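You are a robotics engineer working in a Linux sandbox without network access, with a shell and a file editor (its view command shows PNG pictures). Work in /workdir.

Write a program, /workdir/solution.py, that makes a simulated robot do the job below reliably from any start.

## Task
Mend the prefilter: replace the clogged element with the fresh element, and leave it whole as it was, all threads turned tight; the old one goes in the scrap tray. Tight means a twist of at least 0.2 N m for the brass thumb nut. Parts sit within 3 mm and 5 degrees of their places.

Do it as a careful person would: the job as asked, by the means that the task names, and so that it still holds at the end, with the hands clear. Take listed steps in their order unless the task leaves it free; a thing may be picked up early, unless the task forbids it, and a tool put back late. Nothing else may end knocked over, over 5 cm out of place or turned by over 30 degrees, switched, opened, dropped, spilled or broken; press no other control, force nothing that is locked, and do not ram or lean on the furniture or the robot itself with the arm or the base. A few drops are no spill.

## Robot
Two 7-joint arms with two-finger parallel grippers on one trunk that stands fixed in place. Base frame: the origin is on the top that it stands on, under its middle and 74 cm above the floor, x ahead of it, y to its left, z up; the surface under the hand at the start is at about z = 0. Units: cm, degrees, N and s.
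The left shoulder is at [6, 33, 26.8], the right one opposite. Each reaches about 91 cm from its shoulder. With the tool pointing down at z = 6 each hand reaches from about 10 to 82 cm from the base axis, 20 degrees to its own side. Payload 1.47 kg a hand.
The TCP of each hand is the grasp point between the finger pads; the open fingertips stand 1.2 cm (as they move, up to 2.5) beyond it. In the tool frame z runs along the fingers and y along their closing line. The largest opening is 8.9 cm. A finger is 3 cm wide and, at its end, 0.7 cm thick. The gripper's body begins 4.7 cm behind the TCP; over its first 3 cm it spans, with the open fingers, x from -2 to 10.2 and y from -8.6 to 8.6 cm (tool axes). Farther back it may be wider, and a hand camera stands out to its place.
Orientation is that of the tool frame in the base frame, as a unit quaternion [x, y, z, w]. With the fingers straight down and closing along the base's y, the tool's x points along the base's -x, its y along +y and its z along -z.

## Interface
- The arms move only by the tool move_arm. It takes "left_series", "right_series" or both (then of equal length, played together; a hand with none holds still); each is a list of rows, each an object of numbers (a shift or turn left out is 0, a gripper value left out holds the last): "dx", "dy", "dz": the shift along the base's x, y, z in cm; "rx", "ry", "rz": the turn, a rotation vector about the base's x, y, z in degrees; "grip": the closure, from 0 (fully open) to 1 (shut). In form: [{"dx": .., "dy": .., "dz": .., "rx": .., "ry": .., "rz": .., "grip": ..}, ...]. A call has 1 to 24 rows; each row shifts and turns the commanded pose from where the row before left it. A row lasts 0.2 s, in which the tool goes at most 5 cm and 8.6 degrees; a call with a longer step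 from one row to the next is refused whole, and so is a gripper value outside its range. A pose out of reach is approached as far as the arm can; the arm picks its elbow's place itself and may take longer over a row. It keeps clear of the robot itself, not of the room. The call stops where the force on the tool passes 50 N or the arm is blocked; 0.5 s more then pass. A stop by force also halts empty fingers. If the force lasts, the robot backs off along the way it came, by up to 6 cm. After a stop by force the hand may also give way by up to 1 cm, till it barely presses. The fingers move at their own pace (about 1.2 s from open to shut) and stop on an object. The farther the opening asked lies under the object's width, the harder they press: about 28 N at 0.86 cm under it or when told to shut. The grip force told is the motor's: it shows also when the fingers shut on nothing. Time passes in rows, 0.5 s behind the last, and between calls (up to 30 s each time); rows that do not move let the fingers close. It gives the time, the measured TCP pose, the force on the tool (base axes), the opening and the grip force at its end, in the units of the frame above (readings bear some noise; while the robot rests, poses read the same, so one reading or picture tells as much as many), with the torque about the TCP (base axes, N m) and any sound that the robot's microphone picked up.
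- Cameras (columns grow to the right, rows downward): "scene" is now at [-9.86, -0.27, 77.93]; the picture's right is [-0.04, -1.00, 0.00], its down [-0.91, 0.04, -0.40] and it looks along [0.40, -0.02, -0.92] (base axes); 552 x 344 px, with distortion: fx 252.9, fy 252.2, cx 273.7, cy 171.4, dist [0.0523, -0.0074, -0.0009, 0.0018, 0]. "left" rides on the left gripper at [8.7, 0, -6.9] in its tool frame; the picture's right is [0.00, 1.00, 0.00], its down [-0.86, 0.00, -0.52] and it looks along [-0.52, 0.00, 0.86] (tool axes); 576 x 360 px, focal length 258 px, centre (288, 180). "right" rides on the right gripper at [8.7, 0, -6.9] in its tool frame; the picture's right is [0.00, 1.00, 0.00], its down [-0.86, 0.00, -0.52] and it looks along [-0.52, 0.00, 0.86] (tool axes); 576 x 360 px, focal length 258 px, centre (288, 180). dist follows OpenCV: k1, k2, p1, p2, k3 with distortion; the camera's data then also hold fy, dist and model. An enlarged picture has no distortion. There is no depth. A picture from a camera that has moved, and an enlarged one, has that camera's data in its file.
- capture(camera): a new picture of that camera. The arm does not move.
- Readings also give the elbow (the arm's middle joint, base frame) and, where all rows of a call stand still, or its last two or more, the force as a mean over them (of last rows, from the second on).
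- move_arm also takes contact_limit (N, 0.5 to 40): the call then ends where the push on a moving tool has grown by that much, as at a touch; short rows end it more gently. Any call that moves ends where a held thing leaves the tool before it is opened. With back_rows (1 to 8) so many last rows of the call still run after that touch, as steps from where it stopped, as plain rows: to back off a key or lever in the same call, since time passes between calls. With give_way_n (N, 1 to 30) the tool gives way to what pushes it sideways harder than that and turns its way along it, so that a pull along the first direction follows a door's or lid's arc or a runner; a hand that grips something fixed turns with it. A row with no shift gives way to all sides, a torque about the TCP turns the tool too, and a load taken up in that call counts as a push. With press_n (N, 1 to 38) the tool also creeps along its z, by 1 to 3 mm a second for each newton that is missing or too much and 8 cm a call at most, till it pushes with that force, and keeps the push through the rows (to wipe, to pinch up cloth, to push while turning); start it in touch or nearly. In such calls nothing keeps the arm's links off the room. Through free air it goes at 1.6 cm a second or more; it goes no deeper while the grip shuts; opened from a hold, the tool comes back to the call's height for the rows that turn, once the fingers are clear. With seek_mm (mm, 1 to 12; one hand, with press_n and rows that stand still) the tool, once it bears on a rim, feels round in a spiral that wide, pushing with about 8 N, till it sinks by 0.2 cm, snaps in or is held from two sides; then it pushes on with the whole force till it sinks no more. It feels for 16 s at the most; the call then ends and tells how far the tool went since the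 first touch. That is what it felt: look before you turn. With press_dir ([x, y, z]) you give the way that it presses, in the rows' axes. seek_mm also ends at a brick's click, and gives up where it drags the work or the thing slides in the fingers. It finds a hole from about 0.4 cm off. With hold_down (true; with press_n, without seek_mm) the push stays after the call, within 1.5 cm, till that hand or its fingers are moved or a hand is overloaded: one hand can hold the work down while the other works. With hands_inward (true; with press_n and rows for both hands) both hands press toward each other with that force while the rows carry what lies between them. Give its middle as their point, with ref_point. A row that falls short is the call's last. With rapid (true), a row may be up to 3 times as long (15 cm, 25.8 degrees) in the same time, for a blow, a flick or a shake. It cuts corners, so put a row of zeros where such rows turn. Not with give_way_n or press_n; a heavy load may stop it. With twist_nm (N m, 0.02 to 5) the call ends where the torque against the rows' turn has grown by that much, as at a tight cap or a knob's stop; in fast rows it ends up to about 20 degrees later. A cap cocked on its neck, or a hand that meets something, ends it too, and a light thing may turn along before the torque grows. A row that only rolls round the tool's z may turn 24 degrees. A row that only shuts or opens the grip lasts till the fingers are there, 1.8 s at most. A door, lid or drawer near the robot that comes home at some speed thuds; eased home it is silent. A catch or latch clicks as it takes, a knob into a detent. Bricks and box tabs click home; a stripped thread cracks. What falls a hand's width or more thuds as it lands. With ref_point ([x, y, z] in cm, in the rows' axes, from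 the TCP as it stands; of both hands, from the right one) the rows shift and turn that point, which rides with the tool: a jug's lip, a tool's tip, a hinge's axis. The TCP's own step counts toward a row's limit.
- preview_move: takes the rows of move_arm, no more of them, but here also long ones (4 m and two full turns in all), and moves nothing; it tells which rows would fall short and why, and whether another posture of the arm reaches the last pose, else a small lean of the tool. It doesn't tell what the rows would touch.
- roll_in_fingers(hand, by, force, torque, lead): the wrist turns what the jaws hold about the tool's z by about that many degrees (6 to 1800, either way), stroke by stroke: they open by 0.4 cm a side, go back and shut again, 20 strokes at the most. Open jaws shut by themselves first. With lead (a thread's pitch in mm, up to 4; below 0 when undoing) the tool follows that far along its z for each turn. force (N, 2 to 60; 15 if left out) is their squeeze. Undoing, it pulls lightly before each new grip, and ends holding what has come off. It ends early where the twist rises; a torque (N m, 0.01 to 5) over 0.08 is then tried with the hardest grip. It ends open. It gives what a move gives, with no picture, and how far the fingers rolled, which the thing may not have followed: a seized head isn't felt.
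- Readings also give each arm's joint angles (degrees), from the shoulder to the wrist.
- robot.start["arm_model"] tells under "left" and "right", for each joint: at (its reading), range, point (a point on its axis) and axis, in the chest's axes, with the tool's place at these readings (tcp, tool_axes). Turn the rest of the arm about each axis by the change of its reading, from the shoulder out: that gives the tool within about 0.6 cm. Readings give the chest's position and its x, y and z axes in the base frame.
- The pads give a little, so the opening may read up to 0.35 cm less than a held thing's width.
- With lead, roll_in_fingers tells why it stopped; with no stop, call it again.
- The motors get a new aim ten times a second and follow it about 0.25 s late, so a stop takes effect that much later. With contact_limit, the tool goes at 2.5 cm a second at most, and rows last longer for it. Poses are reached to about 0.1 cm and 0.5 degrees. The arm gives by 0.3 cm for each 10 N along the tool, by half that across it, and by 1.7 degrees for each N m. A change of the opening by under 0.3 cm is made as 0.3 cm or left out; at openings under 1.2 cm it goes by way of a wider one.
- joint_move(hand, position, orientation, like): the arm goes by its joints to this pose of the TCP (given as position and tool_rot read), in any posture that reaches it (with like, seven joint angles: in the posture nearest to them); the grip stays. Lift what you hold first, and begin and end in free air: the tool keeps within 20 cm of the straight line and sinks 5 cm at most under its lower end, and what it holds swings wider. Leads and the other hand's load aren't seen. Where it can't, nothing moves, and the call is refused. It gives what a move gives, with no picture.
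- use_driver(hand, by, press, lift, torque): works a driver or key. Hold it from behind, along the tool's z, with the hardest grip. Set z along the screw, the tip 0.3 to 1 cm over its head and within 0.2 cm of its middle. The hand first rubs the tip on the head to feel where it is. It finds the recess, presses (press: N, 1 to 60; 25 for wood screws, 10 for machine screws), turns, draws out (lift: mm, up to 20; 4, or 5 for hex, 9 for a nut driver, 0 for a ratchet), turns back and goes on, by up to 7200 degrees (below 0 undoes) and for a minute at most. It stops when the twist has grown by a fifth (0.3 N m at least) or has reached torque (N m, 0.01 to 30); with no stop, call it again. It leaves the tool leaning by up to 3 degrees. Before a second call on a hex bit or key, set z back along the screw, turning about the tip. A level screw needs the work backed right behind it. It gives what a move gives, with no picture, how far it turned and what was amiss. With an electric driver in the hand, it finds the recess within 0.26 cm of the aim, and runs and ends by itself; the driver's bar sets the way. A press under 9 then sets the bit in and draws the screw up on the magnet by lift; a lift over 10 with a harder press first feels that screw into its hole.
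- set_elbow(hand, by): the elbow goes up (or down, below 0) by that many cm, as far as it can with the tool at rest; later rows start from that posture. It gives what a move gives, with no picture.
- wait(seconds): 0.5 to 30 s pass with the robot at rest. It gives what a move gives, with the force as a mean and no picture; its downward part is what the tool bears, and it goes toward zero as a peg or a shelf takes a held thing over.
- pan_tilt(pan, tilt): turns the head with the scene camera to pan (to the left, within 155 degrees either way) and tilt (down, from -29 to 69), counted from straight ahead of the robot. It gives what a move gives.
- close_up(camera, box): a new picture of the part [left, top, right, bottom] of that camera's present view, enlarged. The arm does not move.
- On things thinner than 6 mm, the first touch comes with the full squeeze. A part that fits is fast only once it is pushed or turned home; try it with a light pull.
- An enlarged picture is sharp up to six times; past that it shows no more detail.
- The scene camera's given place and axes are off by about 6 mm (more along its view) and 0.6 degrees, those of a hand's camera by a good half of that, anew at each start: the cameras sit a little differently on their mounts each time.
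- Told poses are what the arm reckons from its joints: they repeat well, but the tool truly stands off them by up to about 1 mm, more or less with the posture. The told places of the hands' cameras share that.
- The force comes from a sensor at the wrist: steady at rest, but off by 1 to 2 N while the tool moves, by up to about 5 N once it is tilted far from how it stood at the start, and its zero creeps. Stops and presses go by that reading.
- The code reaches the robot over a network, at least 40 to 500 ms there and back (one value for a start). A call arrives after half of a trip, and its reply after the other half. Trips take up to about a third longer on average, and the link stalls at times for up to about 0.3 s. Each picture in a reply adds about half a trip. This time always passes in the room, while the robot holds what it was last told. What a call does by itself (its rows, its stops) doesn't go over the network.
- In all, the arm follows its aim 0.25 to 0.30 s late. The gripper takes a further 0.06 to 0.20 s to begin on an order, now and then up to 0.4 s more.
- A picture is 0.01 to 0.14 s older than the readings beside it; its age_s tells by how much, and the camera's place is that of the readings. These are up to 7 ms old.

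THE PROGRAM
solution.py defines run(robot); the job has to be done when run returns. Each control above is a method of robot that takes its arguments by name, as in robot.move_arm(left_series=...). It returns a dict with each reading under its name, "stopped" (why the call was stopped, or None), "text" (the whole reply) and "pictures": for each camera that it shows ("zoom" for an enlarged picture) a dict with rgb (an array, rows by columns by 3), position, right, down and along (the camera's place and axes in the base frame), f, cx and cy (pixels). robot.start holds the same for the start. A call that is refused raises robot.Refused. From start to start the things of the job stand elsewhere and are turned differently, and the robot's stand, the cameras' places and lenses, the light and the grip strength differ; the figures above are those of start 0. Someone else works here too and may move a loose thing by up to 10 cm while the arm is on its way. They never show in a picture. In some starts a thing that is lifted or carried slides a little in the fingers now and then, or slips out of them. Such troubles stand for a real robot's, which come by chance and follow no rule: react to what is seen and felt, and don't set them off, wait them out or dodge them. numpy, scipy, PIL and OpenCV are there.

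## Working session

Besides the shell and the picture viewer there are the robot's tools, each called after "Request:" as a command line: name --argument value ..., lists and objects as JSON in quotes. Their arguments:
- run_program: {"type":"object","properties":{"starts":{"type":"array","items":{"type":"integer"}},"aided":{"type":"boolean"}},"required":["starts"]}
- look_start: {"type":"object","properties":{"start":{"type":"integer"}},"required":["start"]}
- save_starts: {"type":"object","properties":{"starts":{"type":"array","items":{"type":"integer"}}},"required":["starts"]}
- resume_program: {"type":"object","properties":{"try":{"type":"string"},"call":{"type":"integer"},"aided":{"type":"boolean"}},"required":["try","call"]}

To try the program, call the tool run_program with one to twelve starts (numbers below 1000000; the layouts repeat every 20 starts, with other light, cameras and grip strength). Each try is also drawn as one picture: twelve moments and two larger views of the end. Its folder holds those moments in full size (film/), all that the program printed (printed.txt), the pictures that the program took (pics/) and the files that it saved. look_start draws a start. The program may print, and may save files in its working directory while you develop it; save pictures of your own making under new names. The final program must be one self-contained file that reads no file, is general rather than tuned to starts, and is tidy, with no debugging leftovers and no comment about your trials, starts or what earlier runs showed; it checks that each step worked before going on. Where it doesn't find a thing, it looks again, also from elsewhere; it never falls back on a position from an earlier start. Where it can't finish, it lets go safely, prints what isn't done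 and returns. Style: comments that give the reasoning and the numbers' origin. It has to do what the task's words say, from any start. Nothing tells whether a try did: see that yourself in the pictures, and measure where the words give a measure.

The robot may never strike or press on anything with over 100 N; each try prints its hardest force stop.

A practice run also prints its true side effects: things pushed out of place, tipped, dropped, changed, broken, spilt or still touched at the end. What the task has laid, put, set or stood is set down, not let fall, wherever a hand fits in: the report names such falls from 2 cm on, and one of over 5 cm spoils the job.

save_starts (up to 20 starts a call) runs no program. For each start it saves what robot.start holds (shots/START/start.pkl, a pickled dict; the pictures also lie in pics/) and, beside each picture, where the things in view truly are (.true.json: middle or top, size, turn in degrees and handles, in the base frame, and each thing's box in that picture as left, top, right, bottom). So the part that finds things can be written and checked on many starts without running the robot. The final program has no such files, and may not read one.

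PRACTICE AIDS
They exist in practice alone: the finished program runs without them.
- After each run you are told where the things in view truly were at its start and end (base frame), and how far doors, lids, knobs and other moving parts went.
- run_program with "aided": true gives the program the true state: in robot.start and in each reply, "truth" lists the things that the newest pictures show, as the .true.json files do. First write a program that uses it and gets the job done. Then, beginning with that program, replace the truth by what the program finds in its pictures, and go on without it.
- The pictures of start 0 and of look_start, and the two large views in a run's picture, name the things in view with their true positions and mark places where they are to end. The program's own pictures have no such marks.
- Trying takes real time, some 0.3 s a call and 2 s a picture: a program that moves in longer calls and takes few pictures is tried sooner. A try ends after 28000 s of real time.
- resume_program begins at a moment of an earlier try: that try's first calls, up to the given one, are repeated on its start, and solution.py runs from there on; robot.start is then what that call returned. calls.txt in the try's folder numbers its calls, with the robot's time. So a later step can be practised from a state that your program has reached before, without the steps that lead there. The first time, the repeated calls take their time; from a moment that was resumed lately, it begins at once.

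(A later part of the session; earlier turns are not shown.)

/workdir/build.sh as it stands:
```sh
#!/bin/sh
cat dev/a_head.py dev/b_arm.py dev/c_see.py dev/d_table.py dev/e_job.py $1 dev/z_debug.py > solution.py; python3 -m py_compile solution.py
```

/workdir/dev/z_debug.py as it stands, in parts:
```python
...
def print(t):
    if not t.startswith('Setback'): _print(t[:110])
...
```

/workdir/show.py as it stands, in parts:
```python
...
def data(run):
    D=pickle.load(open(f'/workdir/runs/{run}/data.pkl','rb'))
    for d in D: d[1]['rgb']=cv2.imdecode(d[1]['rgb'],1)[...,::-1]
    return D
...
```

```bash
cd /workdir && cat dev/z_debug.py | head -70; cat sm.py; ./build.sh; wc -l solution.py
```

```text
# ======== development only ========
import pickle
np.set_printoptions(suppress=True, precision=2, linewidth=220)
_LOG, _DATA, _STATE = [], [], {"calls": 0, "truth": [], "time": 0}
def _fmt(a):
    if isinstance(a, (float, np.floating)): return f"{a:.2f}"
    if isinstance(a, np.ndarray): return "[" + " ".join(_fmt(float(x)) for x in a.ravel()) + "]"
    if isinstance(a, (list, tuple)): return "(" + " ".join(_fmt(x) for x in a) + ")"
    return str(a)[:600]
def LOG(*a):
    _LOG.append(f"{_STATE['calls']:4d} {_STATE['time']:6.1f} " + " ".join(_fmt(x) for x in a))
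def MARK(t):
    LOG("DONE", t); i = globals().get("_INJ", {}); i["step"] = 0; i["n"] = i.get("n", 0) + 1
def TRUTH(thing, xy):
    c = [t for t in _STATE["truth"] if thing.name.split()[-1 if thing.kind is NUT else 0] in t["name"] and "centre" in t]
    if not c: return "TRUE none"
    t = min(c, key=lambda t: apart(t["centre"], xy)); return ("TRUE", t["centre"], t["yaw"], t["tilt"])
def _keep(f):
    def g(self, *a, **k):
        v = f(self, *a, **k)
        jpg = cv2.imencode(".jpg", np.uint8(v.rgb)[..., ::-1], [cv2.IMWRITE_JPEG_QUALITY, 96, cv2.IMWRITE_JPEG_SAMPLING_FACTOR, cv2.IMWRITE_JPEG_SAMPLING_FACTOR_444])[1]
        _DATA.append((_STATE["calls"], dict(rgb=jpg, position=v.origin, right=v.axes[0], down=v.axes[1], along=v.axes[2], f=v.focus[0], fy=v.focus[1], cx=v.centre[0], cy=v.centre[1], dist=v.dist), _STATE["truth"]))
        return v
    return g
HandCamera.look, HeadCamera.look = _keep(HandCamera.look), _keep(HeadCamera.look)
class _Spy:
    def __init__(self, robot): self._r, self.start, self.Refused = robot, robot.start, robot.Refused
    def __getattr__(self, name):
        def f(**k):
            _STATE["calls"] += 1
            r = getattr(self._r, name)(**k)
            _STATE["time"] = r.get("time", _STATE["time"])
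            if name in ("capture", "close_up"):
                _STATE["truth"] = r.get("truth", [])
            elif name == "preview_move":
                if "every row is in reach" not in r["text"]: LOG("   ? preview", r["text"].replace("\n", " ")[:200])
            else:
                e = [l for l in r["text"].split("\n") if not l.startswith(("left", "right_", "right joints", "chest", "head", "time")) or "out of reach" in l]
                e = [l for l in e if "as was asked" not in l and "amount asked" not in l and not (name == "set_elbow") and "as at a touch" not in l and "stops so far" not in l and "hardest press" not in l]
                el = r.get("right_elbow")
                if el is not None and _STATE.get("table") and _STATE["table"].wall_gaps(np.array(el)) < 11.5: LOG("   ! elbow     gap", _STATE["table"].wall_gaps(np.array(el)))
                if el is not None and el[2] < 40: LOG("   ! elbow low", el, r.get("right_joint angles"))
                if e: LOG("   !", name, " | ".join(l[:130] for l in e))
            return r
        return f
_run = run
_ti = Table.__init__
def _ti2(self): _ti(self); _STATE["table"] = self
Table.__init__ = _ti2
_print = print
def print(t):
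    if not t.startswith('Setback'): _print(t[:110])
def run(robot):
    import traceback
    spy = _STATE["robot"] = _Spy(robot)
    try:
        _run(spy)
    except Exception:
        LOG(traceback.format_exc()[-900:].replace("\n", " / ")); print(traceback.format_exc()[-500:])
    open("log.txt", "w").write("\n".join(_LOG) + "\n")
    pickle.dump(_DATA, open("data.pkl", "wb"))
"""sm.py run-prefix : compact story of each try"""
import sys,glob,re
for d in sorted(glob.glob(f'/workdir/runs/{sys.argv[1]}*')):
    out=[]; L=open(d+'/log.txt').read().split('\n')
    for l in L:
        m=re.match(r'\s*(\d+)\s+([\d.]+)\s+(.*)',l)
        if not m: continue
        c,t,r=m.groups()
        n=lambda s:[float(x) for x in re.findall(r'-?\d+\.?\d*',s)]
        if r.startswith('INJECT'): v=n(r); out.append(f'\n  {c} DROP({v[0]:.0f},{v[1]:.0f},{v[2]:.0f})')
        elif r.startswith('TROUBLE') and 'slipped' not in r: out.append(f'[{c} {r[8:60]}]')
        elif r.startswith('examine'):
            a=re.match(r'examine (.*?) (left|right) (-?[\d.]+) \[(.*?)\] (.*)',r); p=n(a[4]); tr=n(a[5].split('((')[0]) if 'none' not in a[5][:12] else None
            e=((p[0]-tr[0])**2+(p[1]-tr[1])**2+(p[2]-tr[2])**2)**.5 if tr and len(tr)>4 else 99
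            ok=e<.6 and abs(abs(p[4])-tr[4])<20
            out.append(f"ex{'L' if a[2]=='left' else ''}{float(a[3])*100:+.0f}"+(f"t{tr[4]:.0f}" if ok and tr[4]>3 else '' if ok else f"!({p[0]:.0f},{p[1]:.0f},{p[2]:.1f},t{p[4]:.0f}"+(f" e{e:.1f} t{tr[4]:.0f})" if e<3 else ")")))
        elif r.startswith('grip '):
            a=re.search(r'(True|False) (\S+)',r); out.append('G' if a[1]=='True' else 'g'+(a[2] if float(a[2]) else ''))
        elif r.startswith('put_down'):
            v=n(r); out.append(f"p{'L' if ' left ' in r else ''}"+(f"{v[3]:+.1f}" if abs(v[3])>.5 else ''))
        elif r.startswith('insert'): out.append('i')
        elif r.startswith('DONE'): out.append('|')
        elif 'Traceback' in r or 'Error' in r: out.append('EXC '+r[-300:])
        elif r.startswith('!') and 'thud' not in r and 'click' not in r and 'hardest press' not in r.split('|')[0]: out.append(f'<{c} {r[11:75]}>')
    print('==',d[14:],L[-2][:11],open(d+'/printed.txt').read().strip().split('\n')[-1][:70]); t=' '.join(out).replace('| | ','||').replace('| |','||'); N=int(sys.argv[2]) if len(sys.argv)>2 else 1500; print(t if len(t)<N else t[:N*2//3]+' ...... '+t[-N//3:])
1864 solution.py
```

Request:
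run_program --starts '[212,216,222,223,224,225,226,227,228,229,230,231]' --aided true

```text
start 212: the program ran to its end; ended at 921 s after 504 calls; force stops 0; side effects: none; picture: runs/047_start212/film.png
truly, at the start (base frame, cm): fresh element middle [12.1, 1.3, 2.5], turned 31.0 degrees; filter cover middle [26.5, 10.3, 7.7], turned -135.0 degrees; brass thumb nut middle [29.9, 13.6, 12.3], turned -135.0 degrees; brass thumb nut middle [23.1, 6.9, 12.3], turned -135.0 degrees; clogged element middle [26.5, 10.3, 6.5], turned -135.0 degrees; scrap top [17.3, -11.7, 0.4], turned -135.0 degrees; leaflet middle [51.0, 1.1, 13.3], turned -138.0 degrees; scrap tray middle [17.3, -11.7, 1.1], turned -135.0 degrees
truly, at the end (base frame, cm): fresh element middle [26.5, 10.2, 6.5], turned 93.0 degrees; filter cover middle [26.6, 10.3, 7.7], turned -135.0 degrees; brass thumb nut middle [29.9, 13.6, 12.3], turned -65.0 degrees; brass thumb nut middle [23.1, 6.9, 12.3], turned -54.0 degrees; clogged element middle [17.6, -11.5, 2.9], turned -58.0 degrees; scrap top [17.3, -11.6, 0.4], turned -135.0 degrees; leaflet middle [51.0, 1.1, 13.3], turned -138.0 degrees; scrap tray middle [17.3, -11.6, 1.1], turned -135.0 degrees
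The filter is mended.

start 216: the program ran to its end; ended at 3291 s after 2364 calls; force stops 0; side effects: none; picture: runs/047_start216/film.png
truly, at the start (base frame, cm): fresh element middle [32.7, 2.3, 2.5], turned -5.0 degrees; filter cover middle [23.0, 6.7, 7.7], turned -135.0 degrees; brass thumb nut middle [26.4, 10.1, 12.3], turned -135.0 degrees; brass thumb nut middle [19.6, 3.3, 12.3], turned -135.0 degrees; clogged element middle [23.0, 6.7, 6.5], turned -135.0 degrees; scrap top [12.7, -6.8, 0.4], turned -43.0 degrees; leaflet middle [57.1, 4.5, 13.3], turned -139.0 degrees; scrap tray middle [12.7, -6.8, 1.1], turned -43.0 degrees
truly, at the end (base frame, cm): fresh element middle [23.0, 6.7, 6.5], turned 18.0 degrees; filter cover middle [23.1, 6.8, 7.7], turned -135.0 degrees; brass thumb nut middle [26.4, 10.1, 12.3], turned -53.0 degrees; brass thumb nut middle [19.6, 3.3, 12.3], turned -119.0 degrees; clogged element middle [12.9, -6.6, 2.9], turned -164.0 degrees; scrap top [12.7, -6.8, 0.4], turned -43.0 degrees
The filter is mended.

start 222: the program ran to its end; ended at 1285 s after 754 calls; force stops 0; side effects: none; picture: runs/047_start222/film.png
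truly, at the start (base frame, cm): fresh element middle [17.3, 5.1, 2.5], turned 15.0 degrees; filter cover middle [26.5, 10.2, 7.7], turned -135.0 degrees; brass thumb nut middle [29.9, 13.6, 12.3], turned -135.0 degrees; brass thumb nut middle [23.1, 6.9, 12.3], turned -135.0 degrees; clogged element middle [26.5, 10.2, 6.5], turned -135.0 degrees; scrap top [17.3, -11.7, 0.4], turned -135.0 degrees; leaflet middle [56.8, 7.0, 13.3], turned -145.0 degrees; scrap tray middle [17.3, -11.7, 1.1], turned -135.0 degrees
truly, at the end (base frame, cm): fresh element middle [26.6, 10.3, 6.5], turned -100.0 degrees; filter cover middle [26.5, 10.2, 7.7], turned -136.0 degrees; brass thumb nut middle [29.9, 13.6, 12.3], turned 50.0 degrees; brass thumb nut middle [23.1, 6.9, 12.3], turned -151.0 degrees; clogged element middle [17.5, -11.7, 2.9], turned -58.0 degrees; scrap top [17.3, -11.7, 0.4], turned -135.0 degrees; scrap tray middle [17.3, -11.7, 1.1], turned -135.0 degrees
The filter is mended.

start 223: the program ran to its end; ended at 1202 s after 764 calls; force stops 0; side effects: none; picture: runs/047_start223/film.png
truly, at the start (base frame, cm): fresh element middle [32.2, 0.4, 2.5], turned -172.0 degrees; filter cover middle [26.5, 10.2, 7.7], turned -135.0 degrees; brass thumb nut middle [29.9, 13.6, 12.3], turned -135.0 degrees; brass thumb nut middle [23.1, 6.9, 12.3], turned -135.0 degrees; clogged element middle [26.5, 10.2, 6.5], turned -135.0 degrees; scrap top [17.3, -11.7, 0.4], turned -135.0 degrees; leaflet middle [55.4, 2.8, 13.3], turned -135.0 degrees; scrap tray middle [17.3, -11.7, 1.1], turned -135.0 degrees
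truly, at the end (base frame, cm): fresh element middle [26.5, 10.2, 6.5], turned 135.0 degrees; filter cover middle [26.6, 10.3, 7.7], turned -135.0 degrees; brass thumb nut middle [29.9, 13.6, 12.3], turned -90.0 degrees; brass thumb nut middle [23.1, 6.9, 12.3], turned -53.0 degrees; clogged element middle [17.5, -11.6, 2.9], turned -57.0 degrees; scrap top [17.3, -11.6, 0.4], turned -135.0 degrees; scrap tray middle [17.3, -11.6, 1.1], turned -135.0 degrees
The filter is mended.

start 224: the program ran to its end; ended at 1093 s after 504 calls; force stops 0; side effects: none; picture: runs/047_start224/film.png
truly, at the start (base frame, cm): fresh element middle [17.1, 0.8, 2.5], turned 151.0 degrees; filter cover middle [26.5, 10.2, 7.7], turned -135.0 degrees; brass thumb nut middle [29.9, 13.6, 12.3], turned -135.0 degrees; brass thumb nut middle [23.1, 6.9, 12.3], turned -135.0 degrees; clogged element middle [26.5, 10.2, 6.5], turned -135.0 degrees; scrap top [17.3, -11.7, 0.4], turned -135.0 degrees; leaflet middle [61.3, 20.1, 13.3], turned -121.0 degrees; scrap tray middle [17.3, -11.7, 1.1], turned -135.0 degrees
truly, at the end (base frame, cm): fresh element middle [26.5, 10.2, 6.5], turned 121.0 degrees; filter cover middle [26.6, 10.2, 7.7], turned -136.0 degrees; brass thumb nut middle [29.9, 13.6, 12.4], turned 144.0 degrees; brass thumb nut middle [23.1, 6.8, 12.3], turned -180.0 degrees; clogged element middle [17.3, -11.7, 2.9], turned -53.0 degrees; scrap top [17.3, -11.6, 0.4], turned -135.0 degrees; scrap tray middle [17.3, -11.6, 1.1], turned -135.0 degrees
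The filter is mended.

start 225: the program ran to its end; ended at 1022 s after 545 calls; force stops 0; side effects: none; picture: runs/047_start225/film.png
truly, at the start (base frame, cm): fresh element middle [35.4, 1.6, 2.5], turned 132.0 degrees; filter cover middle [33.6, 17.3, 7.7], turned -135.0 degrees; brass thumb nut middle [37.0, 20.7, 12.3], turned -135.0 degrees; brass thumb nut middle [30.2, 13.9, 12.3], turned -135.0 degrees; clogged element middle [33.6, 17.3, 6.5], turned -135.0 degrees; scrap top [24.4, -4.6, 0.4], turned -135.0 degrees; leaflet middle [59.5, 5.9, 13.3], turned -134.0 degrees; scrap tray middle [24.4, -4.6, 1.1], turned -135.0 degrees
truly, at the end (base frame, cm): fresh element middle [33.6, 17.3, 6.5], turned 51.0 degrees; filter cover middle [33.6, 17.4, 7.7], turned -135.0 degrees; brass thumb nut middle [37.0, 20.7, 12.3], turned -113.0 degrees; brass thumb nut middle [30.2, 13.9, 12.3], turned 9.0 degrees; clogged element middle [24.6, -4.6, 2.9], turned -59.0 degrees; scrap top [24.4, -4.6, 0.4], turned -135.0 degrees; scrap tray middle [24.4, -4.6, 1.1], turned -135.0 degrees
The filter is mended.

start 226: the program ran to its end; ended at 849 s after 483 calls; force stops 0; side effects: none; picture: runs/047_start226/film.png
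truly, at the start (base frame, cm): fresh element middle [33.3, 12.9, 2.5], turned -24.0 degrees; filter cover middle [23.0, 6.7, 7.7], turned -135.0 degrees; brass thumb nut middle [26.4, 10.1, 12.3], turned -135.0 degrees; brass thumb nut middle [19.6, 3.3, 12.3], turned -135.0 degrees; clogged element middle [23.0, 6.7, 6.5], turned -135.0 degrees; scrap top [13.4, -10.5, 0.4], turned -148.0 degrees; leaflet middle [60.8, 10.7, 13.3], turned -126.0 degrees
truly, at the end (base frame, cm): fresh element middle [23.0, 6.7, 6.5], turned -3.0 degrees; filter cover middle [23.0, 6.8, 7.7], turned -135.0 degrees; brass thumb nut middle [26.4, 10.1, 12.3], turned -52.0 degrees; brass thumb nut middle [19.6, 3.3, 12.3], turned -49.0 degrees; clogged element middle [13.3, -10.5, 2.9], turned -93.0 degrees; scrap top [13.4, -10.5, 0.4], turned -148.0 degrees; scrap tray middle [13.4, -10.5, 1.1], turned -148.0 degrees
The filter is mended.

start 227: the program ran to its end; ended at 990 s after 484 calls; force stops 0; side effects: none; picture: runs/047_start227/film.png
truly, at the start (base frame, cm): fresh element middle [16.4, 9.5, 2.5], turned 180.0 degrees; filter cover middle [26.5, 10.2, 7.7], turned -135.0 degrees; brass thumb nut middle [29.9, 13.6, 12.3], turned -135.0 degrees; brass thumb nut middle [23.1, 6.9, 12.3], turned -135.0 degrees; clogged element middle [26.5, 10.2, 6.5], turned -135.0 degrees; scrap top [15.9, -4.9, 0.4], turned -132.0 degrees; leaflet middle [58.0, 6.0, 13.3], turned -138.0 degrees; scrap tray middle [15.9, -4.9, 1.1], turned -132.0 degrees
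truly, at the end (base frame, cm): fresh element middle [26.5, 10.2, 6.5], turned 73.0 degrees; filter cover middle [26.5, 10.3, 7.7], turned -135.0 degrees; brass thumb nut middle [29.9, 13.6, 12.3], turned -89.0 degrees; brass thumb nut middle [23.1, 6.9, 12.3], turned -52.0 degrees; clogged element middle [15.8, -4.7, 2.9], turned -64.0 degrees; scrap top [15.9, -4.9, 0.4], turned -132.0 degrees; scrap tray middle [15.9, -4.9, 1.1], turned -132.0 degrees
The filter is mended.

start 228: the program ran to its end; ended at 965 s after 512 calls; force stops 0; side effects: none; picture: runs/047_start228/film.png
truly, at the start (base frame, cm): fresh element middle [31.4, -1.1, 2.5], turned -61.0 degrees; filter cover middle [30.1, 13.8, 7.7], turned -135.0 degrees; brass thumb nut middle [33.4, 17.2, 12.3], turned -135.0 degrees; brass thumb nut middle [26.7, 10.4, 12.3], turned -135.0 degrees; clogged element middle [30.1, 13.8, 6.5], turned -135.0 degrees; scrap top [20.9, -8.1, 0.4], turned -135.0 degrees; scrap tray middle [20.9, -8.1, 1.1], turned -135.0 degrees; leaflet middle [60.7, 11.5, 13.3], turned -144.0 degrees
truly, at the end (base frame, cm): fresh element middle [30.1, 13.7, 6.5], turned -72.0 degrees; filter cover middle [30.1, 13.8, 7.7], turned -135.0 degrees; brass thumb nut middle [33.4, 17.2, 12.3], turned -61.0 degrees; brass thumb nut middle [26.7, 10.4, 12.3], turned -132.0 degrees; clogged element middle [21.0, -8.0, 2.9], turned -61.0 degrees; scrap top [20.9, -8.1, 0.4], turned -135.0 degrees; scrap tray middle [20.9, -8.1, 1.1], turned -135.0 degrees
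The filter is mended.

start 229: the program ran to its end; ended at 4400 s after 3452 calls; force stops 0; side effects: none; picture: runs/047_start229/film.png
truly, at the start (base frame, cm): fresh element middle [27.4, -4.0, 2.5], turned -52.0 degrees; filter cover middle [26.5, 10.2, 7.7], turned -135.0 degrees; brass thumb nut middle [29.9, 13.6, 12.3], turned -135.0 degrees; brass thumb nut middle [23.1, 6.9, 12.3], turned -135.0 degrees; clogged element middle [26.5, 10.2, 6.5], turned -135.0 degrees; scrap top [17.3, -11.7, 0.4], turned -135.0 degrees; scrap tray middle [17.3, -11.7, 1.1], turned -135.0 degrees; leaflet middle [64.6, 17.2, 13.3], turned -125.0 degrees
truly, at the end (base frame, cm): fresh element middle [26.5, 10.3, 6.5], turned -45.0 degrees; filter cover middle [26.6, 10.3, 7.7], turned -135.0 degrees; brass thumb nut middle [29.9, 13.6, 12.3], turned -174.0 degrees; brass thumb nut middle [23.1, 6.9, 12.3], turned 169.0 degrees; clogged element middle [17.5, -11.6, 2.9], turned -56.0 degrees; scrap top [17.3, -11.6, 0.4], turned -135.0 degrees; scrap tray middle [17.3, -11.6, 1.1], turned -135.0 degrees
Not done: tighten the nuts; see that the clogged element is still in the tray.

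start 230: the program ran to its end; ended at 919 s after 464 calls; force stops 0; side effects: none; picture: runs/047_start230/film.png
truly, at the start (base frame, cm): fresh element middle [11.3, 10.2, 2.5], turned 146.0 degrees; filter cover middle [33.6, 17.3, 7.7], turned -135.0 degrees; brass thumb nut middle [37.0, 20.7, 12.3], turned -135.0 degrees; brass thumb nut middle [30.2, 13.9, 12.3], turned -135.0 degrees; clogged element middle [33.6, 17.3, 6.5], turned -135.0 degrees; scrap top [24.4, -4.6, 0.4], turned -135.0 degrees; leaflet middle [56.4, 13.6, 13.3], turned -149.0 degrees; scrap tray middle [24.4, -4.6, 1.1], turned -135.0 degrees
truly, at the end (base frame, cm): fresh element middle [33.6, 17.3, 6.5], turned 122.0 degrees; filter cover middle [33.5, 17.2, 7.7], turned -134.0 degrees; brass thumb nut middle [37.0, 20.7, 12.3], turned -53.0 degrees; brass thumb nut middle [30.2, 13.9, 12.3], turned -153.0 degrees; clogged element middle [24.5, -4.6, 2.9], turned -63.0 degrees; scrap top [24.4, -4.6, 0.4], turned -135.0 degrees; scrap tray middle [24.4, -4.6, 1.1], turned -135.0 degrees
The filter is mended.

start 231: the program ran to its end; ended at 839 s after 493 calls; force stops 0; side effects: none; picture: runs/047_start231/film.png
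truly, at the start (base frame, cm): fresh element middle [14.8, 10.8, 2.5], turned 179.0 degrees; filter cover middle [26.5, 10.2, 7.7], turned -135.0 degrees; brass thumb nut middle [29.9, 13.6, 12.3], turned -135.0 degrees; brass thumb nut middle [23.1, 6.9, 12.3], turned -135.0 degrees; clogged element middle [26.5, 10.2, 6.5], turned -135.0 degrees; scrap top [17.3, -11.7, 0.4], turned -135.0 degrees; leaflet middle [50.9, 6.6, 13.3], turned -127.0 degrees
truly, at the end (base frame, cm): fresh element middle [26.5, 10.2, 6.5], turned 94.0 degrees; filter cover middle [26.5, 10.3, 7.7], turned -135.0 degrees; brass thumb nut middle [29.9, 13.6, 12.3], turned -66.0 degrees; brass thumb nut middle [23.1, 6.9, 12.3], turned -57.0 degrees; clogged element middle [17.4, -11.6, 2.9], turned -58.0 degrees; scrap top [17.3, -11.6, 0.4], turned -135.0 degrees; scrap tray middle [17.3, -11.6, 1.1], turned -135.0 degrees; leaflet middle [50.9, 6.6, 13.3], turned -127.0 degrees
The filter is mended.
```

```bash
cd /workdir && python3 sm.py 047 1800; grep -E "twist" runs/047_start229/log.txt | head -20
```

```text
== 047_start212  504  921.0 The filter is mended.
||p | p | G p | G p ex+23 | ex+30 G i i i ex+21 | ex+37 G i | ex+30 G i | ex+31 G i ||ex+23 |
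== 047_start216 2364 3290.7 The filter is mended.
||p | p | G ex+29 G p | G p ex+22 | ex+25 [228 the fresh element is no longer where it was seen] ex-100!(33,2,2.5,t0) ex+30 G i ex+20 | ex+33 G i | ex+31 G i i i i | ex+31 G i | [701 the nuts do not get tight] [936 the nuts do not get tight] [1170 the nuts do not get tight] [1404 the nuts do not get tight] [1638 the nuts do not get tight] [1871 the nuts do not get tight] [2109 the nuts do not get tight] | ex+22 |
== 047_start222  754 1284.8 The filter is mended.
||p | p | G p | G p ex+20 | ex+25 G i ex+21 | ex+35 G i | ex+31 G i | ex+31 G i | [652 the nuts do not get tight] | ex+20 |
== 047_start223  764 1201.8 The filter is mended.
||p | p | G p | G p ex+22 | ex+27 G i ex+21 | ex+40 G i | ex+31 G i | ex+31 G i | [623 the nuts do not get tight] | ex+22 |
== 047_start224  504 1093.0 The filter is mended.
||p | p | G p | G p ex+22 | ex+30 G i ex+22 | ex+39 G i | ex+31 G i | ex+31 G i ||ex+22 |
== 047_start225  545 1022.3 The filter is mended.
||p | p | G p | G p ex+22 | ex+28 G i i i ex+20 | ex+35 G i ex+22 | ex+32 G i | ex+31 G i i ||ex+22 |
== 047_start226  483  848.8 The filter is mended.
||p | p | G p | G p ex+21 | ex+26 G i ex+21 | ex+35 G i | ex+31 G i | ex+31 G i ||ex+21 |
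== 047_start227  484  989.3 The filter is mended.
||p | p | G p | G p ex+23 | ex+27 G i ex+20 | ex+26 G i | ex+30 G i i i i | ex+31 G i ||ex+22 |
== 047_start228  512  965.2 The filter is mended.
||p | p | G p | G p ex+21 | ex+27 G i ex+20 | ex+36 G i | ex+31 [262 the first nut is no longer where it was seen] ex-100!(17,6,0.9,t0) ex+31 G i | ex+32 G i ||ex+22 |
== 047_start229 3452 4400.2 Not done: tighten the nuts; see that the clogged element is still in t
||p+0.7 | p | G p | G p ex+23 | ex+30 G i ex+21 | ex+40 G i | ex+31 G [281 the fingers missed the first nut] ex-100!(36,-2,0.9,t0) ex+27 g p ex+27 G <349 stopped in row 7 (right hand): the held thing left the tool; the> ex+19 g p ex+18 G i | ex+31 G <474 stopped in row 4 (right hand): the held thing left the tool; the> ex-100!(38,20,0.9,t0) ex+8t180 g pL ex+29t180 g77 p ex+21t90 g <576 stopped in row 4 (right hand): the held thing left the tool; the> ex-100!(36,-6,0.9,t0) ex+32 G i | [887 the nuts do not get tight] [1116 the nuts do not get tight] [1349 the nuts do not get tight] [1582 the nuts do not get tight] [1815 the nuts do not get tight] [2048 the nuts do not get tight] [2281 the nuts do not get tight] [2514 the nuts do not get tight] [2747 the nuts do not get tight] [2980 the nuts do not get tight] [3213 the nuts do not get tight] [3446 the nuts do not get tight]
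== 047_start230  464  919.2 The filter is mended.
||p | p | G p | G p ex+21 | ex+31 G i ex+13 | ex+32 G i | ex+32 G i | ex+26 G i ||ex+21 |
== 047_start231  493  839.4 The filter is mended.
||p | p | G p | G p ex+22 | ex+30 G i ex+20 | ex+34 G i | ex+31 G i | ex+31 G i ||ex+22 |
 678 1199.8 twist 1 -0.01 [0.11 0.22 0.23 0.14 0.18 0.14 0.09 0.07 0.05 -0.04] 0.21 0.02
 697 1221.2 twist 0 -0.01 [0.03 0.04 0.03 0.05 0.03 0.10 0.07 0.14 0.11 0.16] 0.14 -0.00
 716 1243.9 twist 1 -0.03 [0.05 0.08 0.18 0.20 0.29 0.21 0.17 0.10 0.13 0.11] 0.23 0.02
 735 1265.2 twist 0 -0.01 [0.18 0.18 0.14 0.11 0.11 0.06 0.03 0.02 0.15 0.20] 0.19 -0.03
 754 1288.2 twist 1 -0.01 [0.01 0.00 0.07 0.19 0.24 0.16 0.16 0.12 0.08 0.08] 0.20 -0.01
 773 1310.9 twist 0 -0.01 [0.21 0.15 0.15 0.13 0.09 0.08 0.03 0.00 0.10 0.16] 0.17 -0.04
 792 1333.2 twist 1 -0.01 [0.05 0.03 0.03 0.15 0.19 0.22 0.18 0.14 0.09 0.09] 0.20 0.01
 811 1355.8 twist 0 0.00 [0.21 0.12 0.13 0.14 0.11 0.08 0.04 0.01 0.01 0.13] 0.16 -0.02
 830 1376.8 twist 1 -0.03 [0.06 0.06 0.10 0.17 0.27 0.22 0.16 0.15 0.13 0.07] 0.22 0.01
 849 1399.3 twist 0 -0.02 [0.23 0.20 0.16 0.17 0.14 0.08 0.09 0.03 0.01 0.09] 0.20 -0.05
 868 1420.3 twist 1 -0.02 [0.05 0.06 0.07 0.13 0.21 0.20 0.20 0.17 0.15 0.11] 0.20 0.00
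 887 1441.8 twist 0 -0.01 [0.17 0.23 0.19 0.15 0.14 0.08 0.07 0.06 -0.03 0.07] 0.20 -0.04
 907 1466.0 twist 1 -0.01 [0.08 0.04 -0.03 0.14 0.22 0.19 0.19 0.15 0.13 0.12] 0.20 0.03
 926 1488.6 twist 0 -0.02 [0.18 0.26 0.21 0.20 0.11 0.13 0.11 0.08 0.02 0.06] 0.22 -0.03
 945 1509.3 twist 1 -0.02 [0.09 0.03 0.01 0.13 0.18 0.28 0.18 0.19 0.16 0.09] 0.22 0.01
 964 1532.2 twist 0 -0.03 [0.16 0.17 0.22 0.20 0.14 0.11 0.09 0.05 0.04 0.04] 0.20 -0.01
 983 1553.5 twist 1 -0.02 [0.08 0.04 0.00 0.11 0.17 0.27 0.21 0.19 0.13 0.12] 0.22 0.03
1002 1575.1 twist 0 -0.01 [0.14 0.21 0.22 0.20 0.16 0.13 0.09 0.07 0.03 0.00] 0.21 -0.00
1021 1597.8 twist 1 -0.01 [0.07 0.02 0.03 0.07 0.14 0.24 0.19 0.11 0.12 0.13] 0.19 0.01
1040 1620.7 twist 0 -0.02 [0.12 0.18 0.19 0.19 0.14 0.12 0.09 0.09 0.06 0.00] 0.19 -0.01
```

```bash
cd /workdir && for d in runs/047_* runs/043_*; do echo -n "${d:5} "; grep -E " twist " $d/log.txt | head -12 | awk '{printf "%s ", $(NF-1)}'; echo -n " | ff "; grep -E " grip (first|cover)" $d/log.txt | head -1 | cut -c13-60; done
```

```text
047_start212 0.25 0.22 0.26 0.27  | ff grip cover 2.79 [0.00 -0.10 1.80] True 0.00 [64.
047_start216 0.19 0.18 0.18 0.20 0.18 0.21 0.17 0.22 0.20 0.21 0.16 0.22  | ff grip cover 2.81 [-0.40 -0.30 0.00] True 0.00 [63
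047_start222 0.22 0.25 0.20 0.27 0.19 0.27 0.19 0.26 0.20 0.27 0.17 0.24  | ff grip cover 2.80 [-0.10 0.60 0.90] True 0.00 [65.
047_start223 0.23 0.26 0.22 0.20 0.20 0.20 0.24 0.17 0.27 0.18 0.25 0.12  | ff grip cover 2.81 [-0.30 0.80 0.80] True 0.00 [65.
047_start224 0.23 0.32 0.28 0.32  | ff grip cover 2.80 [0.00 0.20 0.30] True 0.00 [61.0
047_start225 0.24 0.22 0.29 0.20 0.27 0.25  | ff grip cover 2.81 [0.30 0.10 0.20] True 0.00 [63.0
047_start226 0.23 0.25 0.25 0.23  | ff grip cover 2.81 [0.00 -0.80 0.40] True 0.00 [66.
047_start227 0.30 0.28 0.27 0.27  | ff grip cover 2.81 [-0.30 -0.20 1.30] True 0.00 [63
047_start228 0.32 0.33 0.30 0.35  | ff grip cover 2.81 [0.20 -0.60 1.10] True 0.00 [65.
047_start229 0.21 0.14 0.23 0.19 0.20 0.17 0.20 0.16 0.22 0.20 0.20 0.20  | ff grip cover 2.81 [0.60 -0.20 1.00] True 0.00 [61.
047_start230 0.02 0.19 0.24 0.28  | ff grip cover 2.80 [1.10 -0.10 1.80] True 0.00 [65.
047_start231 0.02 0.03 0.27 0.25  | ff grip cover 2.81 [0.00 0.20 1.40] True 0.00 [65.0
043_start210 0.34 0.05 0.29 0.28  | ff grip cover 2.79 [-0.50 -0.10 0.90] True 0.00 [65
043_start211 0.18 0.28 0.26 0.23  | ff grip cover 2.80 [0.40 -0.30 0.70] True 0.00 [65.
043_start212  | ff grip first nut 3.13 [0.20 0.10 0.60] False 0 [74
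043_start213 0.23 0.20 0.28 0.21 0.28 0.21 0.29 0.21 0.27 0.26  | ff grip cover 2.80 [0.30 0.10 0.40] True 0.00 [65.0
043_start214 0.02 0.02 0.24 0.25  | ff grip first nut 2.61 [0.60 0.50 0.00] False 77 [4
043_start215 0.27 0.28 0.25 0.28  | ff grip cover 2.81 [-0.30 0.10 0.20] True 0.00 [63.
043_start216  | ff 043_start217 0.26 0.26 0.29 0.27  | ff grip cover 2.81 [0.30 0.30 0.30] True 0.00 [61.0
043_start218 0.27 0.29 0.27 0.26  | ff grip cover 2.81 [0.80 0.70 0.80] True 0.00 [64.0
043_start219 0.20 0.26 0.23 0.24  | ff grip first nut 2.60 [-0.40 -0.10 -0.20] False 77
043_start220 0.03 0.16 0.17 0.26 0.23 0.30  | ff grip cover 2.81 [0.80 -0.30 1.90] True 0.00 [65.
043_start221 0.28 0.01 0.29 0.31  | ff grip cover 2.81 [-0.10 -0.60 3.10] True 0.00 [63
```

```bash
cd /workdir && grep -l roll_in_fingers runs/*/calls.txt dev/*.py old/* 2>/dev/null | head -20; for f in $(grep -l roll_in_fingers runs/*/calls.txt | head -6); do echo $f; grep roll_in $f | head -5 | cut -c1-200; d=$(dirname $f); head -c 1500 $d/printed.txt; done; ls runs/047_start229; sed -n 660,700p runs/047_start229/calls.txt | cut -c1-160
```

```text
runs/006_start0/calls.txt
runs/007_start0/calls.txt
runs/008_start0/calls.txt
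runs/017_start0/calls.txt
runs/006_start0/calls.txt
46 105.3 s roll_in_fingers
[{'name': 'fresh element', 'centre': [31.3, 3.0, 2.5], 'size': [3.2, 3.2, 5.0], 'yaw': 113.0, 'tilt': 0, 'foot_top_z': [0.0, 5.0]}, {'name': 'filter cover', 'centre': [26.5, 10.2, 7.7], 'size': [12.8, 4.8, 7.4], 'yaw': -135.0, 'tilt': 0, 'foot_top_z': [4.0, 11.4]}, {'name': 'brass thumb nut', 'centre': [29.9, 13.6, 12.3], 'size': [2.6, 2.6, 1.8], 'yaw': -135.0, 'tilt': 0, 'foot_top_z': [11.4, 13.2]}, {'name': 'brass thumb nut', 'centre': [23.1, 6.9, 12.3], 'size': [2.6, 2.6, 1.8], 'yaw': -135.0, 'tilt': 0, 'foot_top_z': [11.4, 13.2]}, {'name': 'clogged element', 'centre': [26.5, 10.2, 6.5], 'size': [3.2, 3.2, 5.0], 'yaw': -135.0, 'tilt': 0, 'foot_top_z': [4.0, 9.0]}, {'name': 'scrap', 'top': [17.3, -11.7, 0.4], 'size': [12.4, 9.4], 'yaw': -135.0}, {'name': 'leaflet', 'centre': [65.2, 19.3, 13.3], 'size': [42.0, 19.3, 26.5], 'yaw': -156.0, 'tilt': 0, 'foot_top_z': [0.0, 26.5]}, {'name': 'scrap tray', 'centre': [17.3, -11.7, 1.1], 'size': [13.0, 10.0, 2.2], 'yaw': -135.0, 'tilt': 0, 'foot_top_z': [0.0, 2.2]}]
go left t 1.9 [24.94, 40.03, 34.95] F [0.0, -0.3, 0.0] T [0.04, 0.01, 0.0] w 8.88 0.0 J [49.5, -71.4, -27.7, 134.8, -28.3, 111.6, -151.4] stop None
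go right t 4.0 [30.0, -13.99, 24.91] F [0.1, 0.4, 0.2] T [-0.06, 0.03, 0.01] w 8.88 0.1 J [63.1, -36.0, -20.4, 143.3, -12.5, 71.3, -129.5] stop None
go right t 5.8 [30.04, -14.0, 5.11] F [-0.4, 0.0, 0.3] T [0.01, -0.06, 0.0] w 8.88 0.0 J [65.2, -10.7, -29.1, 161.7, -11.1, 28.3, -133.7] stop None
grip right t 6.9 [30.03, -14.0, runs/007_start0/calls.txt
46 105.3 s roll_in_fingers
47 168.4 s roll_in_fingers
51 233.6 s roll_in_fingers
55 266.7 s roll_in_fingers
roll right t 168.4 [23.13, 6.91, 14.66] F [1.0, -0.7, 0.3] T [0.12, 0.14, 0.01] w 3.96 0.1 J [39.4, 0.0, 27.4, 131.1, 0.1, 49.7, -148.1] stop None
['fingers rolled: -800.0', 'strokes: 5']
   TRUE brass thumb nut [29.9, 13.6, 12.3] -135.0 0
   TRUE brass thumb nut [23.1, 6.9, 12.6] -55.0 0
roll right t 233.6 [23.03, 6.86, 14.8] F [0.7, -0.3, 0.5] T [0.05, 0.1, 0.01] w 3.88 0.0 J [35.2, -0.5, 31.8, 131.3, 0.0, 49.7, -148.2] stop None
['fingers rolled: -720.0', 'strokes: 5']
   TRUE brass thumb nut [29.9, 13.6, 12.3] -135.0 0
   TRUE brass thumb nut [23.1, 6.9, 12.8] -55.0 0
roll right t 266.7 [23.16, 6.93, 15.32] F [0.3, -0.5, -0.7] T [0.07, 0.03, 0.01] w 2.6 27.4 J [34.9, -1.0, 31.9, 131.0, 0.3, 50.2, -148.5] stop it has come off its thread and is still held
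['fingers rolled: -360.0', 'strokes: 3', 'stopped: it has come off its thread and is still held']
   TRUE brass thumb nut [29.9, 13.6, 12.3] -135.0 0
   TRUE brass thumb nut [23.1, 6.8, 13.4] -56.0 1
go right t 269.7 [23.18, 6.94, 18.38] F [0.4, -0.5, -0.6] T [0.08, 0.05, 0.01] w 2.6 27.7 J [34.9, -4.0, 31.5, 128.4, 2.1, 55.4, -150.0] stop None
   TRUE brass thumb nut [29.9, 13.6, 12.3] -135.0 0
   TRUE brass thumb nut [23.1, 6.8, 16.4] -56.0 1
runs/008_start0/calls.txt
46 105.3 s roll_in_fingers
47 168.4 s roll_in_fingers
51 233.6 s roll_in_fingers
55 266.7 s roll_in_fingers
wait right t 272.9 [23.17, 6.93, 18.36] F [0.6, -0.5, -0.5] T [0.08, 0.07, 0.01] w 2.6 28.2 J [34.9, -4.0, 31.5, 128.4, 2.1, 55.3, -150.0] stop None
(3, 0, 0) right t 274.0 [26.22, 6.92, 18.32] F [0.6, -0.9, -0.5] T [0.13, 0.07, 0.01] w 2.6 27.8 J [33.2, -1.2, 29.9, 125.8, 0.3, 55.6, -152.2] stop None
      ["right joints allow a turn about the tool's z of: [320.0, -20.0]"]
      rot [35.17 -0.14 -0.44]
   wait right t 275.9 [26.22, 6.93, 18.35] F [0.7, -0.6, -0.2] T [0.09, 0.09, 0.01] w 2.6 28.0 J [33.2, -1.3, 29.9, 125.8, 0.3, 55.6, -152.2] stop None
(-3, 0, 0) right t 277.0 [23.19, 6.88, 18.32] F [0.6, -0.4, -0.4] T [0.06, 0.09, 0.01] w 2.6 28.0 J [34.9, -4.1, 31.5, 128.5, 2.1, 55.3, -150.0] stop None
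      ["right joints allow a turn about the tool's z of: [360.0, -20.0]"]
      rot [35.17 -0.25 -0.4 ]
   wait right t 278.8 [23.22, 6.89, 18.33] F [0.9, -0.5, -0.3] T [0.08, 0.12, 0.01] w 2.6 27.8 J [34.9, -4.0, 31.5, 128.4, 2.1, 55.3, -150.0] stop None
(0, 3, 0) right t 279.9 [23.17, 9.99, 18.38] F [0.3, 0.0, -0.7] T [0.01, 0.03, 0.01] w 2.6 27.8 J [35.8, 2.1, 32.9, 122.3, -1.8, 56.3, -145.4] stop None
      ["right joints allow a turn about the tool's z of: [320.0, -30.0]"]
      rot [35.17 -0.14 -0.44]
   wait right t 281.7 [23.18, 9.96, 18.36] F [1.1, -0.6, -0.3] T [0.09, 0.15, 0.01] w 2.6 28.2 J [35.8, 2.0, 32.9, 122.5, -1.7, 56.2, -145.5] stop None
(0, -3, 0) right t 282.8 [23.19, 6.97, 18.36] F [0.7, -0.3, -0.1] T [0.04, 0.1, 0.01] w 2.6 27.9 J [34.7, -4.0, 31.8, 128runs/017_start0/calls.txt
16 38.7 s roll_in_fingers
19 54.5 s roll_in_fingers
22 74.9 s roll_in_fingers
25 88.8 s roll_in_fingers
28 101.7 s roll_in_fingers
start 22.9 phi 135.0 yaw -135.0 Tz 0.01 F [0.  0.  0.4] [23.07  6.94 14.4 ] 3.84 
roll 0.2 38.7 phi 74.2 yaw -151.0 Tz 0.01 F [-0.1  0.3  0.1] [23.14  6.97 14.32] 3.84 ['fingers rolled: 10.0', 'strokes: 2', 'stopped: the twist at the wrist rose to the torque asked for']
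roll 0.25 54.5 phi 70.6 yaw -151.0 Tz 0.01 F [-0.1 -0.3  0. ] [23.08  6.85 14.44] 3.96 ['fingers rolled: 10.0', 'strokes: 2', 'stopped: the twist at the wrist rose to the torque asked for']
roll 0.3 74.9 phi 0.9 yaw -153.0 Tz 0.01 F [ 0.  -0.2  0. ] [23.02  6.91 14.38] 3.96 ['fingers rolled: 90.0', 'strokes: 3']
roll 0.4 88.8 phi -0.1 yaw -154.0 Tz 0.01 F [ 0.1 -0.3  0.2] [22.99  6.85 14.35] 3.96 ['fingers rolled: 90.0', 'strokes: 2']
roll 0.6 101.7 phi -0.2 yaw -154.0 Tz 0.01 F [ 0.1 -0.7  0. ] [23.17  6.93 14.35] 3.88 ['fingers rolled: 90.0', 'strokes: 2']
calls.txt
data.pkl
film
film.png
log.txt
pics
printed.txt
solution.py
660 1178.3 s preview_move
661 1179.3 s move_arm
662 1182.2 s move_arm
663 1183.6 s move_arm
664 1184.4 s move_arm
665 1186.8 s move_arm
666 1189.3 s move_arm
667 1190.1 s move_arm
668 1190.9 s move_arm
669 1191.7 s move_arm
670 1192.4 s move_arm
671 1193.2 s move_arm
672 1194.0 s move_arm
673 1194.8 s move_arm
674 1195.5 s move_arm
675 1196.3 s move_arm
676 1197.9 s move_arm
677 1199.8 s move_arm
678 1199.9 s close_up
679 1200.0 s preview_move
680 1201.0 s move_arm
681 1204.0 s move_arm
682 1206.3 s move_arm
683 1207.1 s move_arm
684 1209.5 s move_arm
685 1212.5 s move_arm
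686 1213.2 s move_arm
687 1214.0 s move_arm
688 1214.8 s move_arm
689 1215.6 s move_arm
690 1216.3 s move_arm
691 1217.1 s move_arm
692 1217.9 s move_arm
693 1218.7 s move_arm
694 1219.4 s move_arm
695 1220.2 s move_arm
696 1221.2 s move_arm
697 1221.2 s close_up
698 1221.4 s preview_move
699 1222.3 s move_arm
700 1225.1 s move_arm
```

```bash
cd /workdir && cat dev/p6.py dev/p7.py; grep -E " studs | rise " runs/047_start229/log.txt | tail -12; sed -n '/^ *6[45][0-9] /p' runs/047_start229/log.txt | cut -c1-150; sed -n 1,60p runs/017_start0/printed.txt | cut -c1-200
```

```text
import pickle
def LOG(*a): pass
def run(robot):
    np.set_printoptions(suppress=True, precision=1)
    print([k for k in robot.start if not k.startswith(("left","right"))])
    h = Hand(robot, "right", lambda p: (72 - (p[0] - p[1])) / 1.414 - 1.5)
    def say(t): print(t, h.pos, h.joints, h.read("elbow"), round(h.elbow_gap, 1))
    say("start"); h.raise_elbow(); say("raised")
    if "arm_model" not in robot.start: robot.start["arm_model"] = MODEL
    print(np.array(h.posture(h.pose)))
    t = h.now["time"]; h.repose(h.pose); say("reposed"); print(h.now["time"] - t)
    h.play(h.rows([h.pose._replace(phi=0.0)], 3, 7.5)); say("rolled back")
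    h.play(h.rows([h.pose._replace(phi=120.0)], 3, 7.5)); say("rolled on")
def LOG(*a): pass
def run(robot):
    np.set_printoptions(suppress=True, precision=2)
    h = Hand(robot, "left", lambda p: 50.0)
    def say(t): print(t, h.pos, h.force, h.now["stopped"], [l for l in h.now["text"].split("\n") if not l.startswith(("left","right","chest","head","time"))])
    def truth():
        r = robot.capture(camera="left")
        print([(t["name"][:9], t.get("centre"), t["yaw"], t.get("tilt")) for t in r["truth"] if ("nut" in t["name"] and t["centre"][2] < 5) or "tray" in t["name"]])
    xy = np.array([14.18, -12.01]); d = unit(bearing(np.array([12.7, -6.8]) - xy))
    phi = h.roll_to(bearing(-d), xy)
    h.move(Aim(at(xy + 0.3 * d, 36), phi), 0.0)
    h.move(Aim(at(xy + 0.3 * d, 12), phi)); truth()
    h.feel(at(h.aim, 5.7), 8, 2.0); say("low")
    h.feel(at(h.aim, 3.5), 2.0, 0.2); say("touch")
    h.play([as_row(at(0.3 * d, 0))] * 10, press_n=PRESS); say("dragged")
    h.feel(at(h.aim, 12), 10, 2.0); truth()
PRESS = 6
  32   40.6 studs ([23.09 6.86] [29.89 13.65]) 0.02 10 [-0.47 0.09 0.39 -0.22 -0.29 0.01] 9.60
 417  747.4 rise 0.56
 427  771.2 rise 0.33
 437  794.7 rise 0.15
 445  812.8 rise 0.06
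 449  819.0 rise 0.03
 625 1101.4 rise 0.58
 635 1125.0 rise 0.39
 645 1148.5 rise 0.21
 655 1171.9 rise 0.06
 659 1178.1 rise 0.03
 645 1148.5 rise 0.21
 655 1171.9 rise 0.06
 659 1178.1 rise 0.03
 659 1178.1 DONE fit the second nut
start 22.9 phi 135.0 yaw -135.0 Tz 0.01 F [0.  0.  0.4] [23.07  6.94 14.4 ] 3.84 
roll 0.2 38.7 phi 74.2 yaw -151.0 Tz 0.01 F [-0.1  0.3  0.1] [23.14  6.97 14.32] 3.84 ['fingers rolled: 10.0', 'strokes: 2', 'stopped: the twist at the wrist rose to the torque asked for']
roll 0.25 54.5 phi 70.6 yaw -151.0 Tz 0.01 F [-0.1 -0.3  0. ] [23.08  6.85 14.44] 3.96 ['fingers rolled: 10.0', 'strokes: 2', 'stopped: the twist at the wrist rose to the torque asked for']
roll 0.3 74.9 phi 0.9 yaw -153.0 Tz 0.01 F [ 0.  -0.2  0. ] [23.02  6.91 14.38] 3.96 ['fingers rolled: 90.0', 'strokes: 3']
roll 0.4 88.8 phi -0.1 yaw -154.0 Tz 0.01 F [ 0.1 -0.3  0.2] [22.99  6.85 14.35] 3.96 ['fingers rolled: 90.0', 'strokes: 2']
roll 0.6 101.7 phi -0.2 yaw -154.0 Tz 0.01 F [ 0.1 -0.7  0. ] [23.17  6.93 14.35] 3.88 ['fingers rolled: 90.0', 'strokes: 2']
```

```bash
cd /workdir && cat show.py; ls runs/047_start229/pics | sed -n '1,5p;100,104p'; python3 - <<'E'
from show import data
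import cv2, numpy as np
D=data('047_start229')
ims=[d for d in D if 670<d[0]<720]
print([d[0] for d in ims])
a=[np.uint8(d[1]['rgb']) for d in ims[:2]]
D2=[d for d in D if 280<d[0]<330]
a+= [np.uint8(d[1]['rgb']) for d in D2[-2:]]
a=[cv2.resize(x,(768,480)) for x in a]
cv2.imwrite('pics/m.png',np.vstack([np.hstack(a[:2]),np.hstack(a[2:4])])[...,::-1])
E
```

```text
import pickle,sys,numpy as np,cv2
def sheet(ims,cols,out='pics/m.png',w=None):
    if w: ims=[cv2.resize(i,(w,int(i.shape[0]*w/i.shape[1])),interpolation=cv2.INTER_AREA if i.shape[1]>w else cv2.INTER_CUBIC) for i in ims]
    h=max(i.shape[0] for i in ims); w=max(i.shape[1] for i in ims)
    W=np.zeros((h*((len(ims)+cols-1)//cols),w*cols,3),np.uint8)
    for k,i in enumerate(ims):
        if i.ndim==2: i=np.dstack([i]*3)
        W[h*(k//cols):h*(k//cols)+i.shape[0],w*(k%cols):w*(k%cols)+i.shape[1]]=i
    cv2.imwrite(out,W[...,::-1])
def label(i,t):
    i=np.ascontiguousarray(np.uint8(i).copy()); cv2.putText(i,str(t),(3,13),0,.45,(255,255,0),1); return i
def data(run):
    D=pickle.load(open(f'/workdir/runs/{run}/data.pkl','rb'))
    for d in D: d[1]['rgb']=cv2.imdecode(d[1]['rgb'],1)[...,::-1]
    return D
def load():
    g={}
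    for f in 'a_head b_arm c_see d_table e_job'.split(): exec(open(f'/workdir/dev/{f}.py').read(),g)
    np.set_printoptions(suppress=True,precision=2,linewidth=200)
    g['LOG']=lambda *a:None; g['TRUTH']=lambda *a:None
    return {k:v for k,v in g.items() if not k.startswith('__')}
000_left.json
000_left.png
000_right.json
000_right.png
000_scene.json
1594_zoom.png
1614_zoom.json
1614_zoom.png
1633_zoom.json
1633_zoom.png
[678, 697, 716]
```

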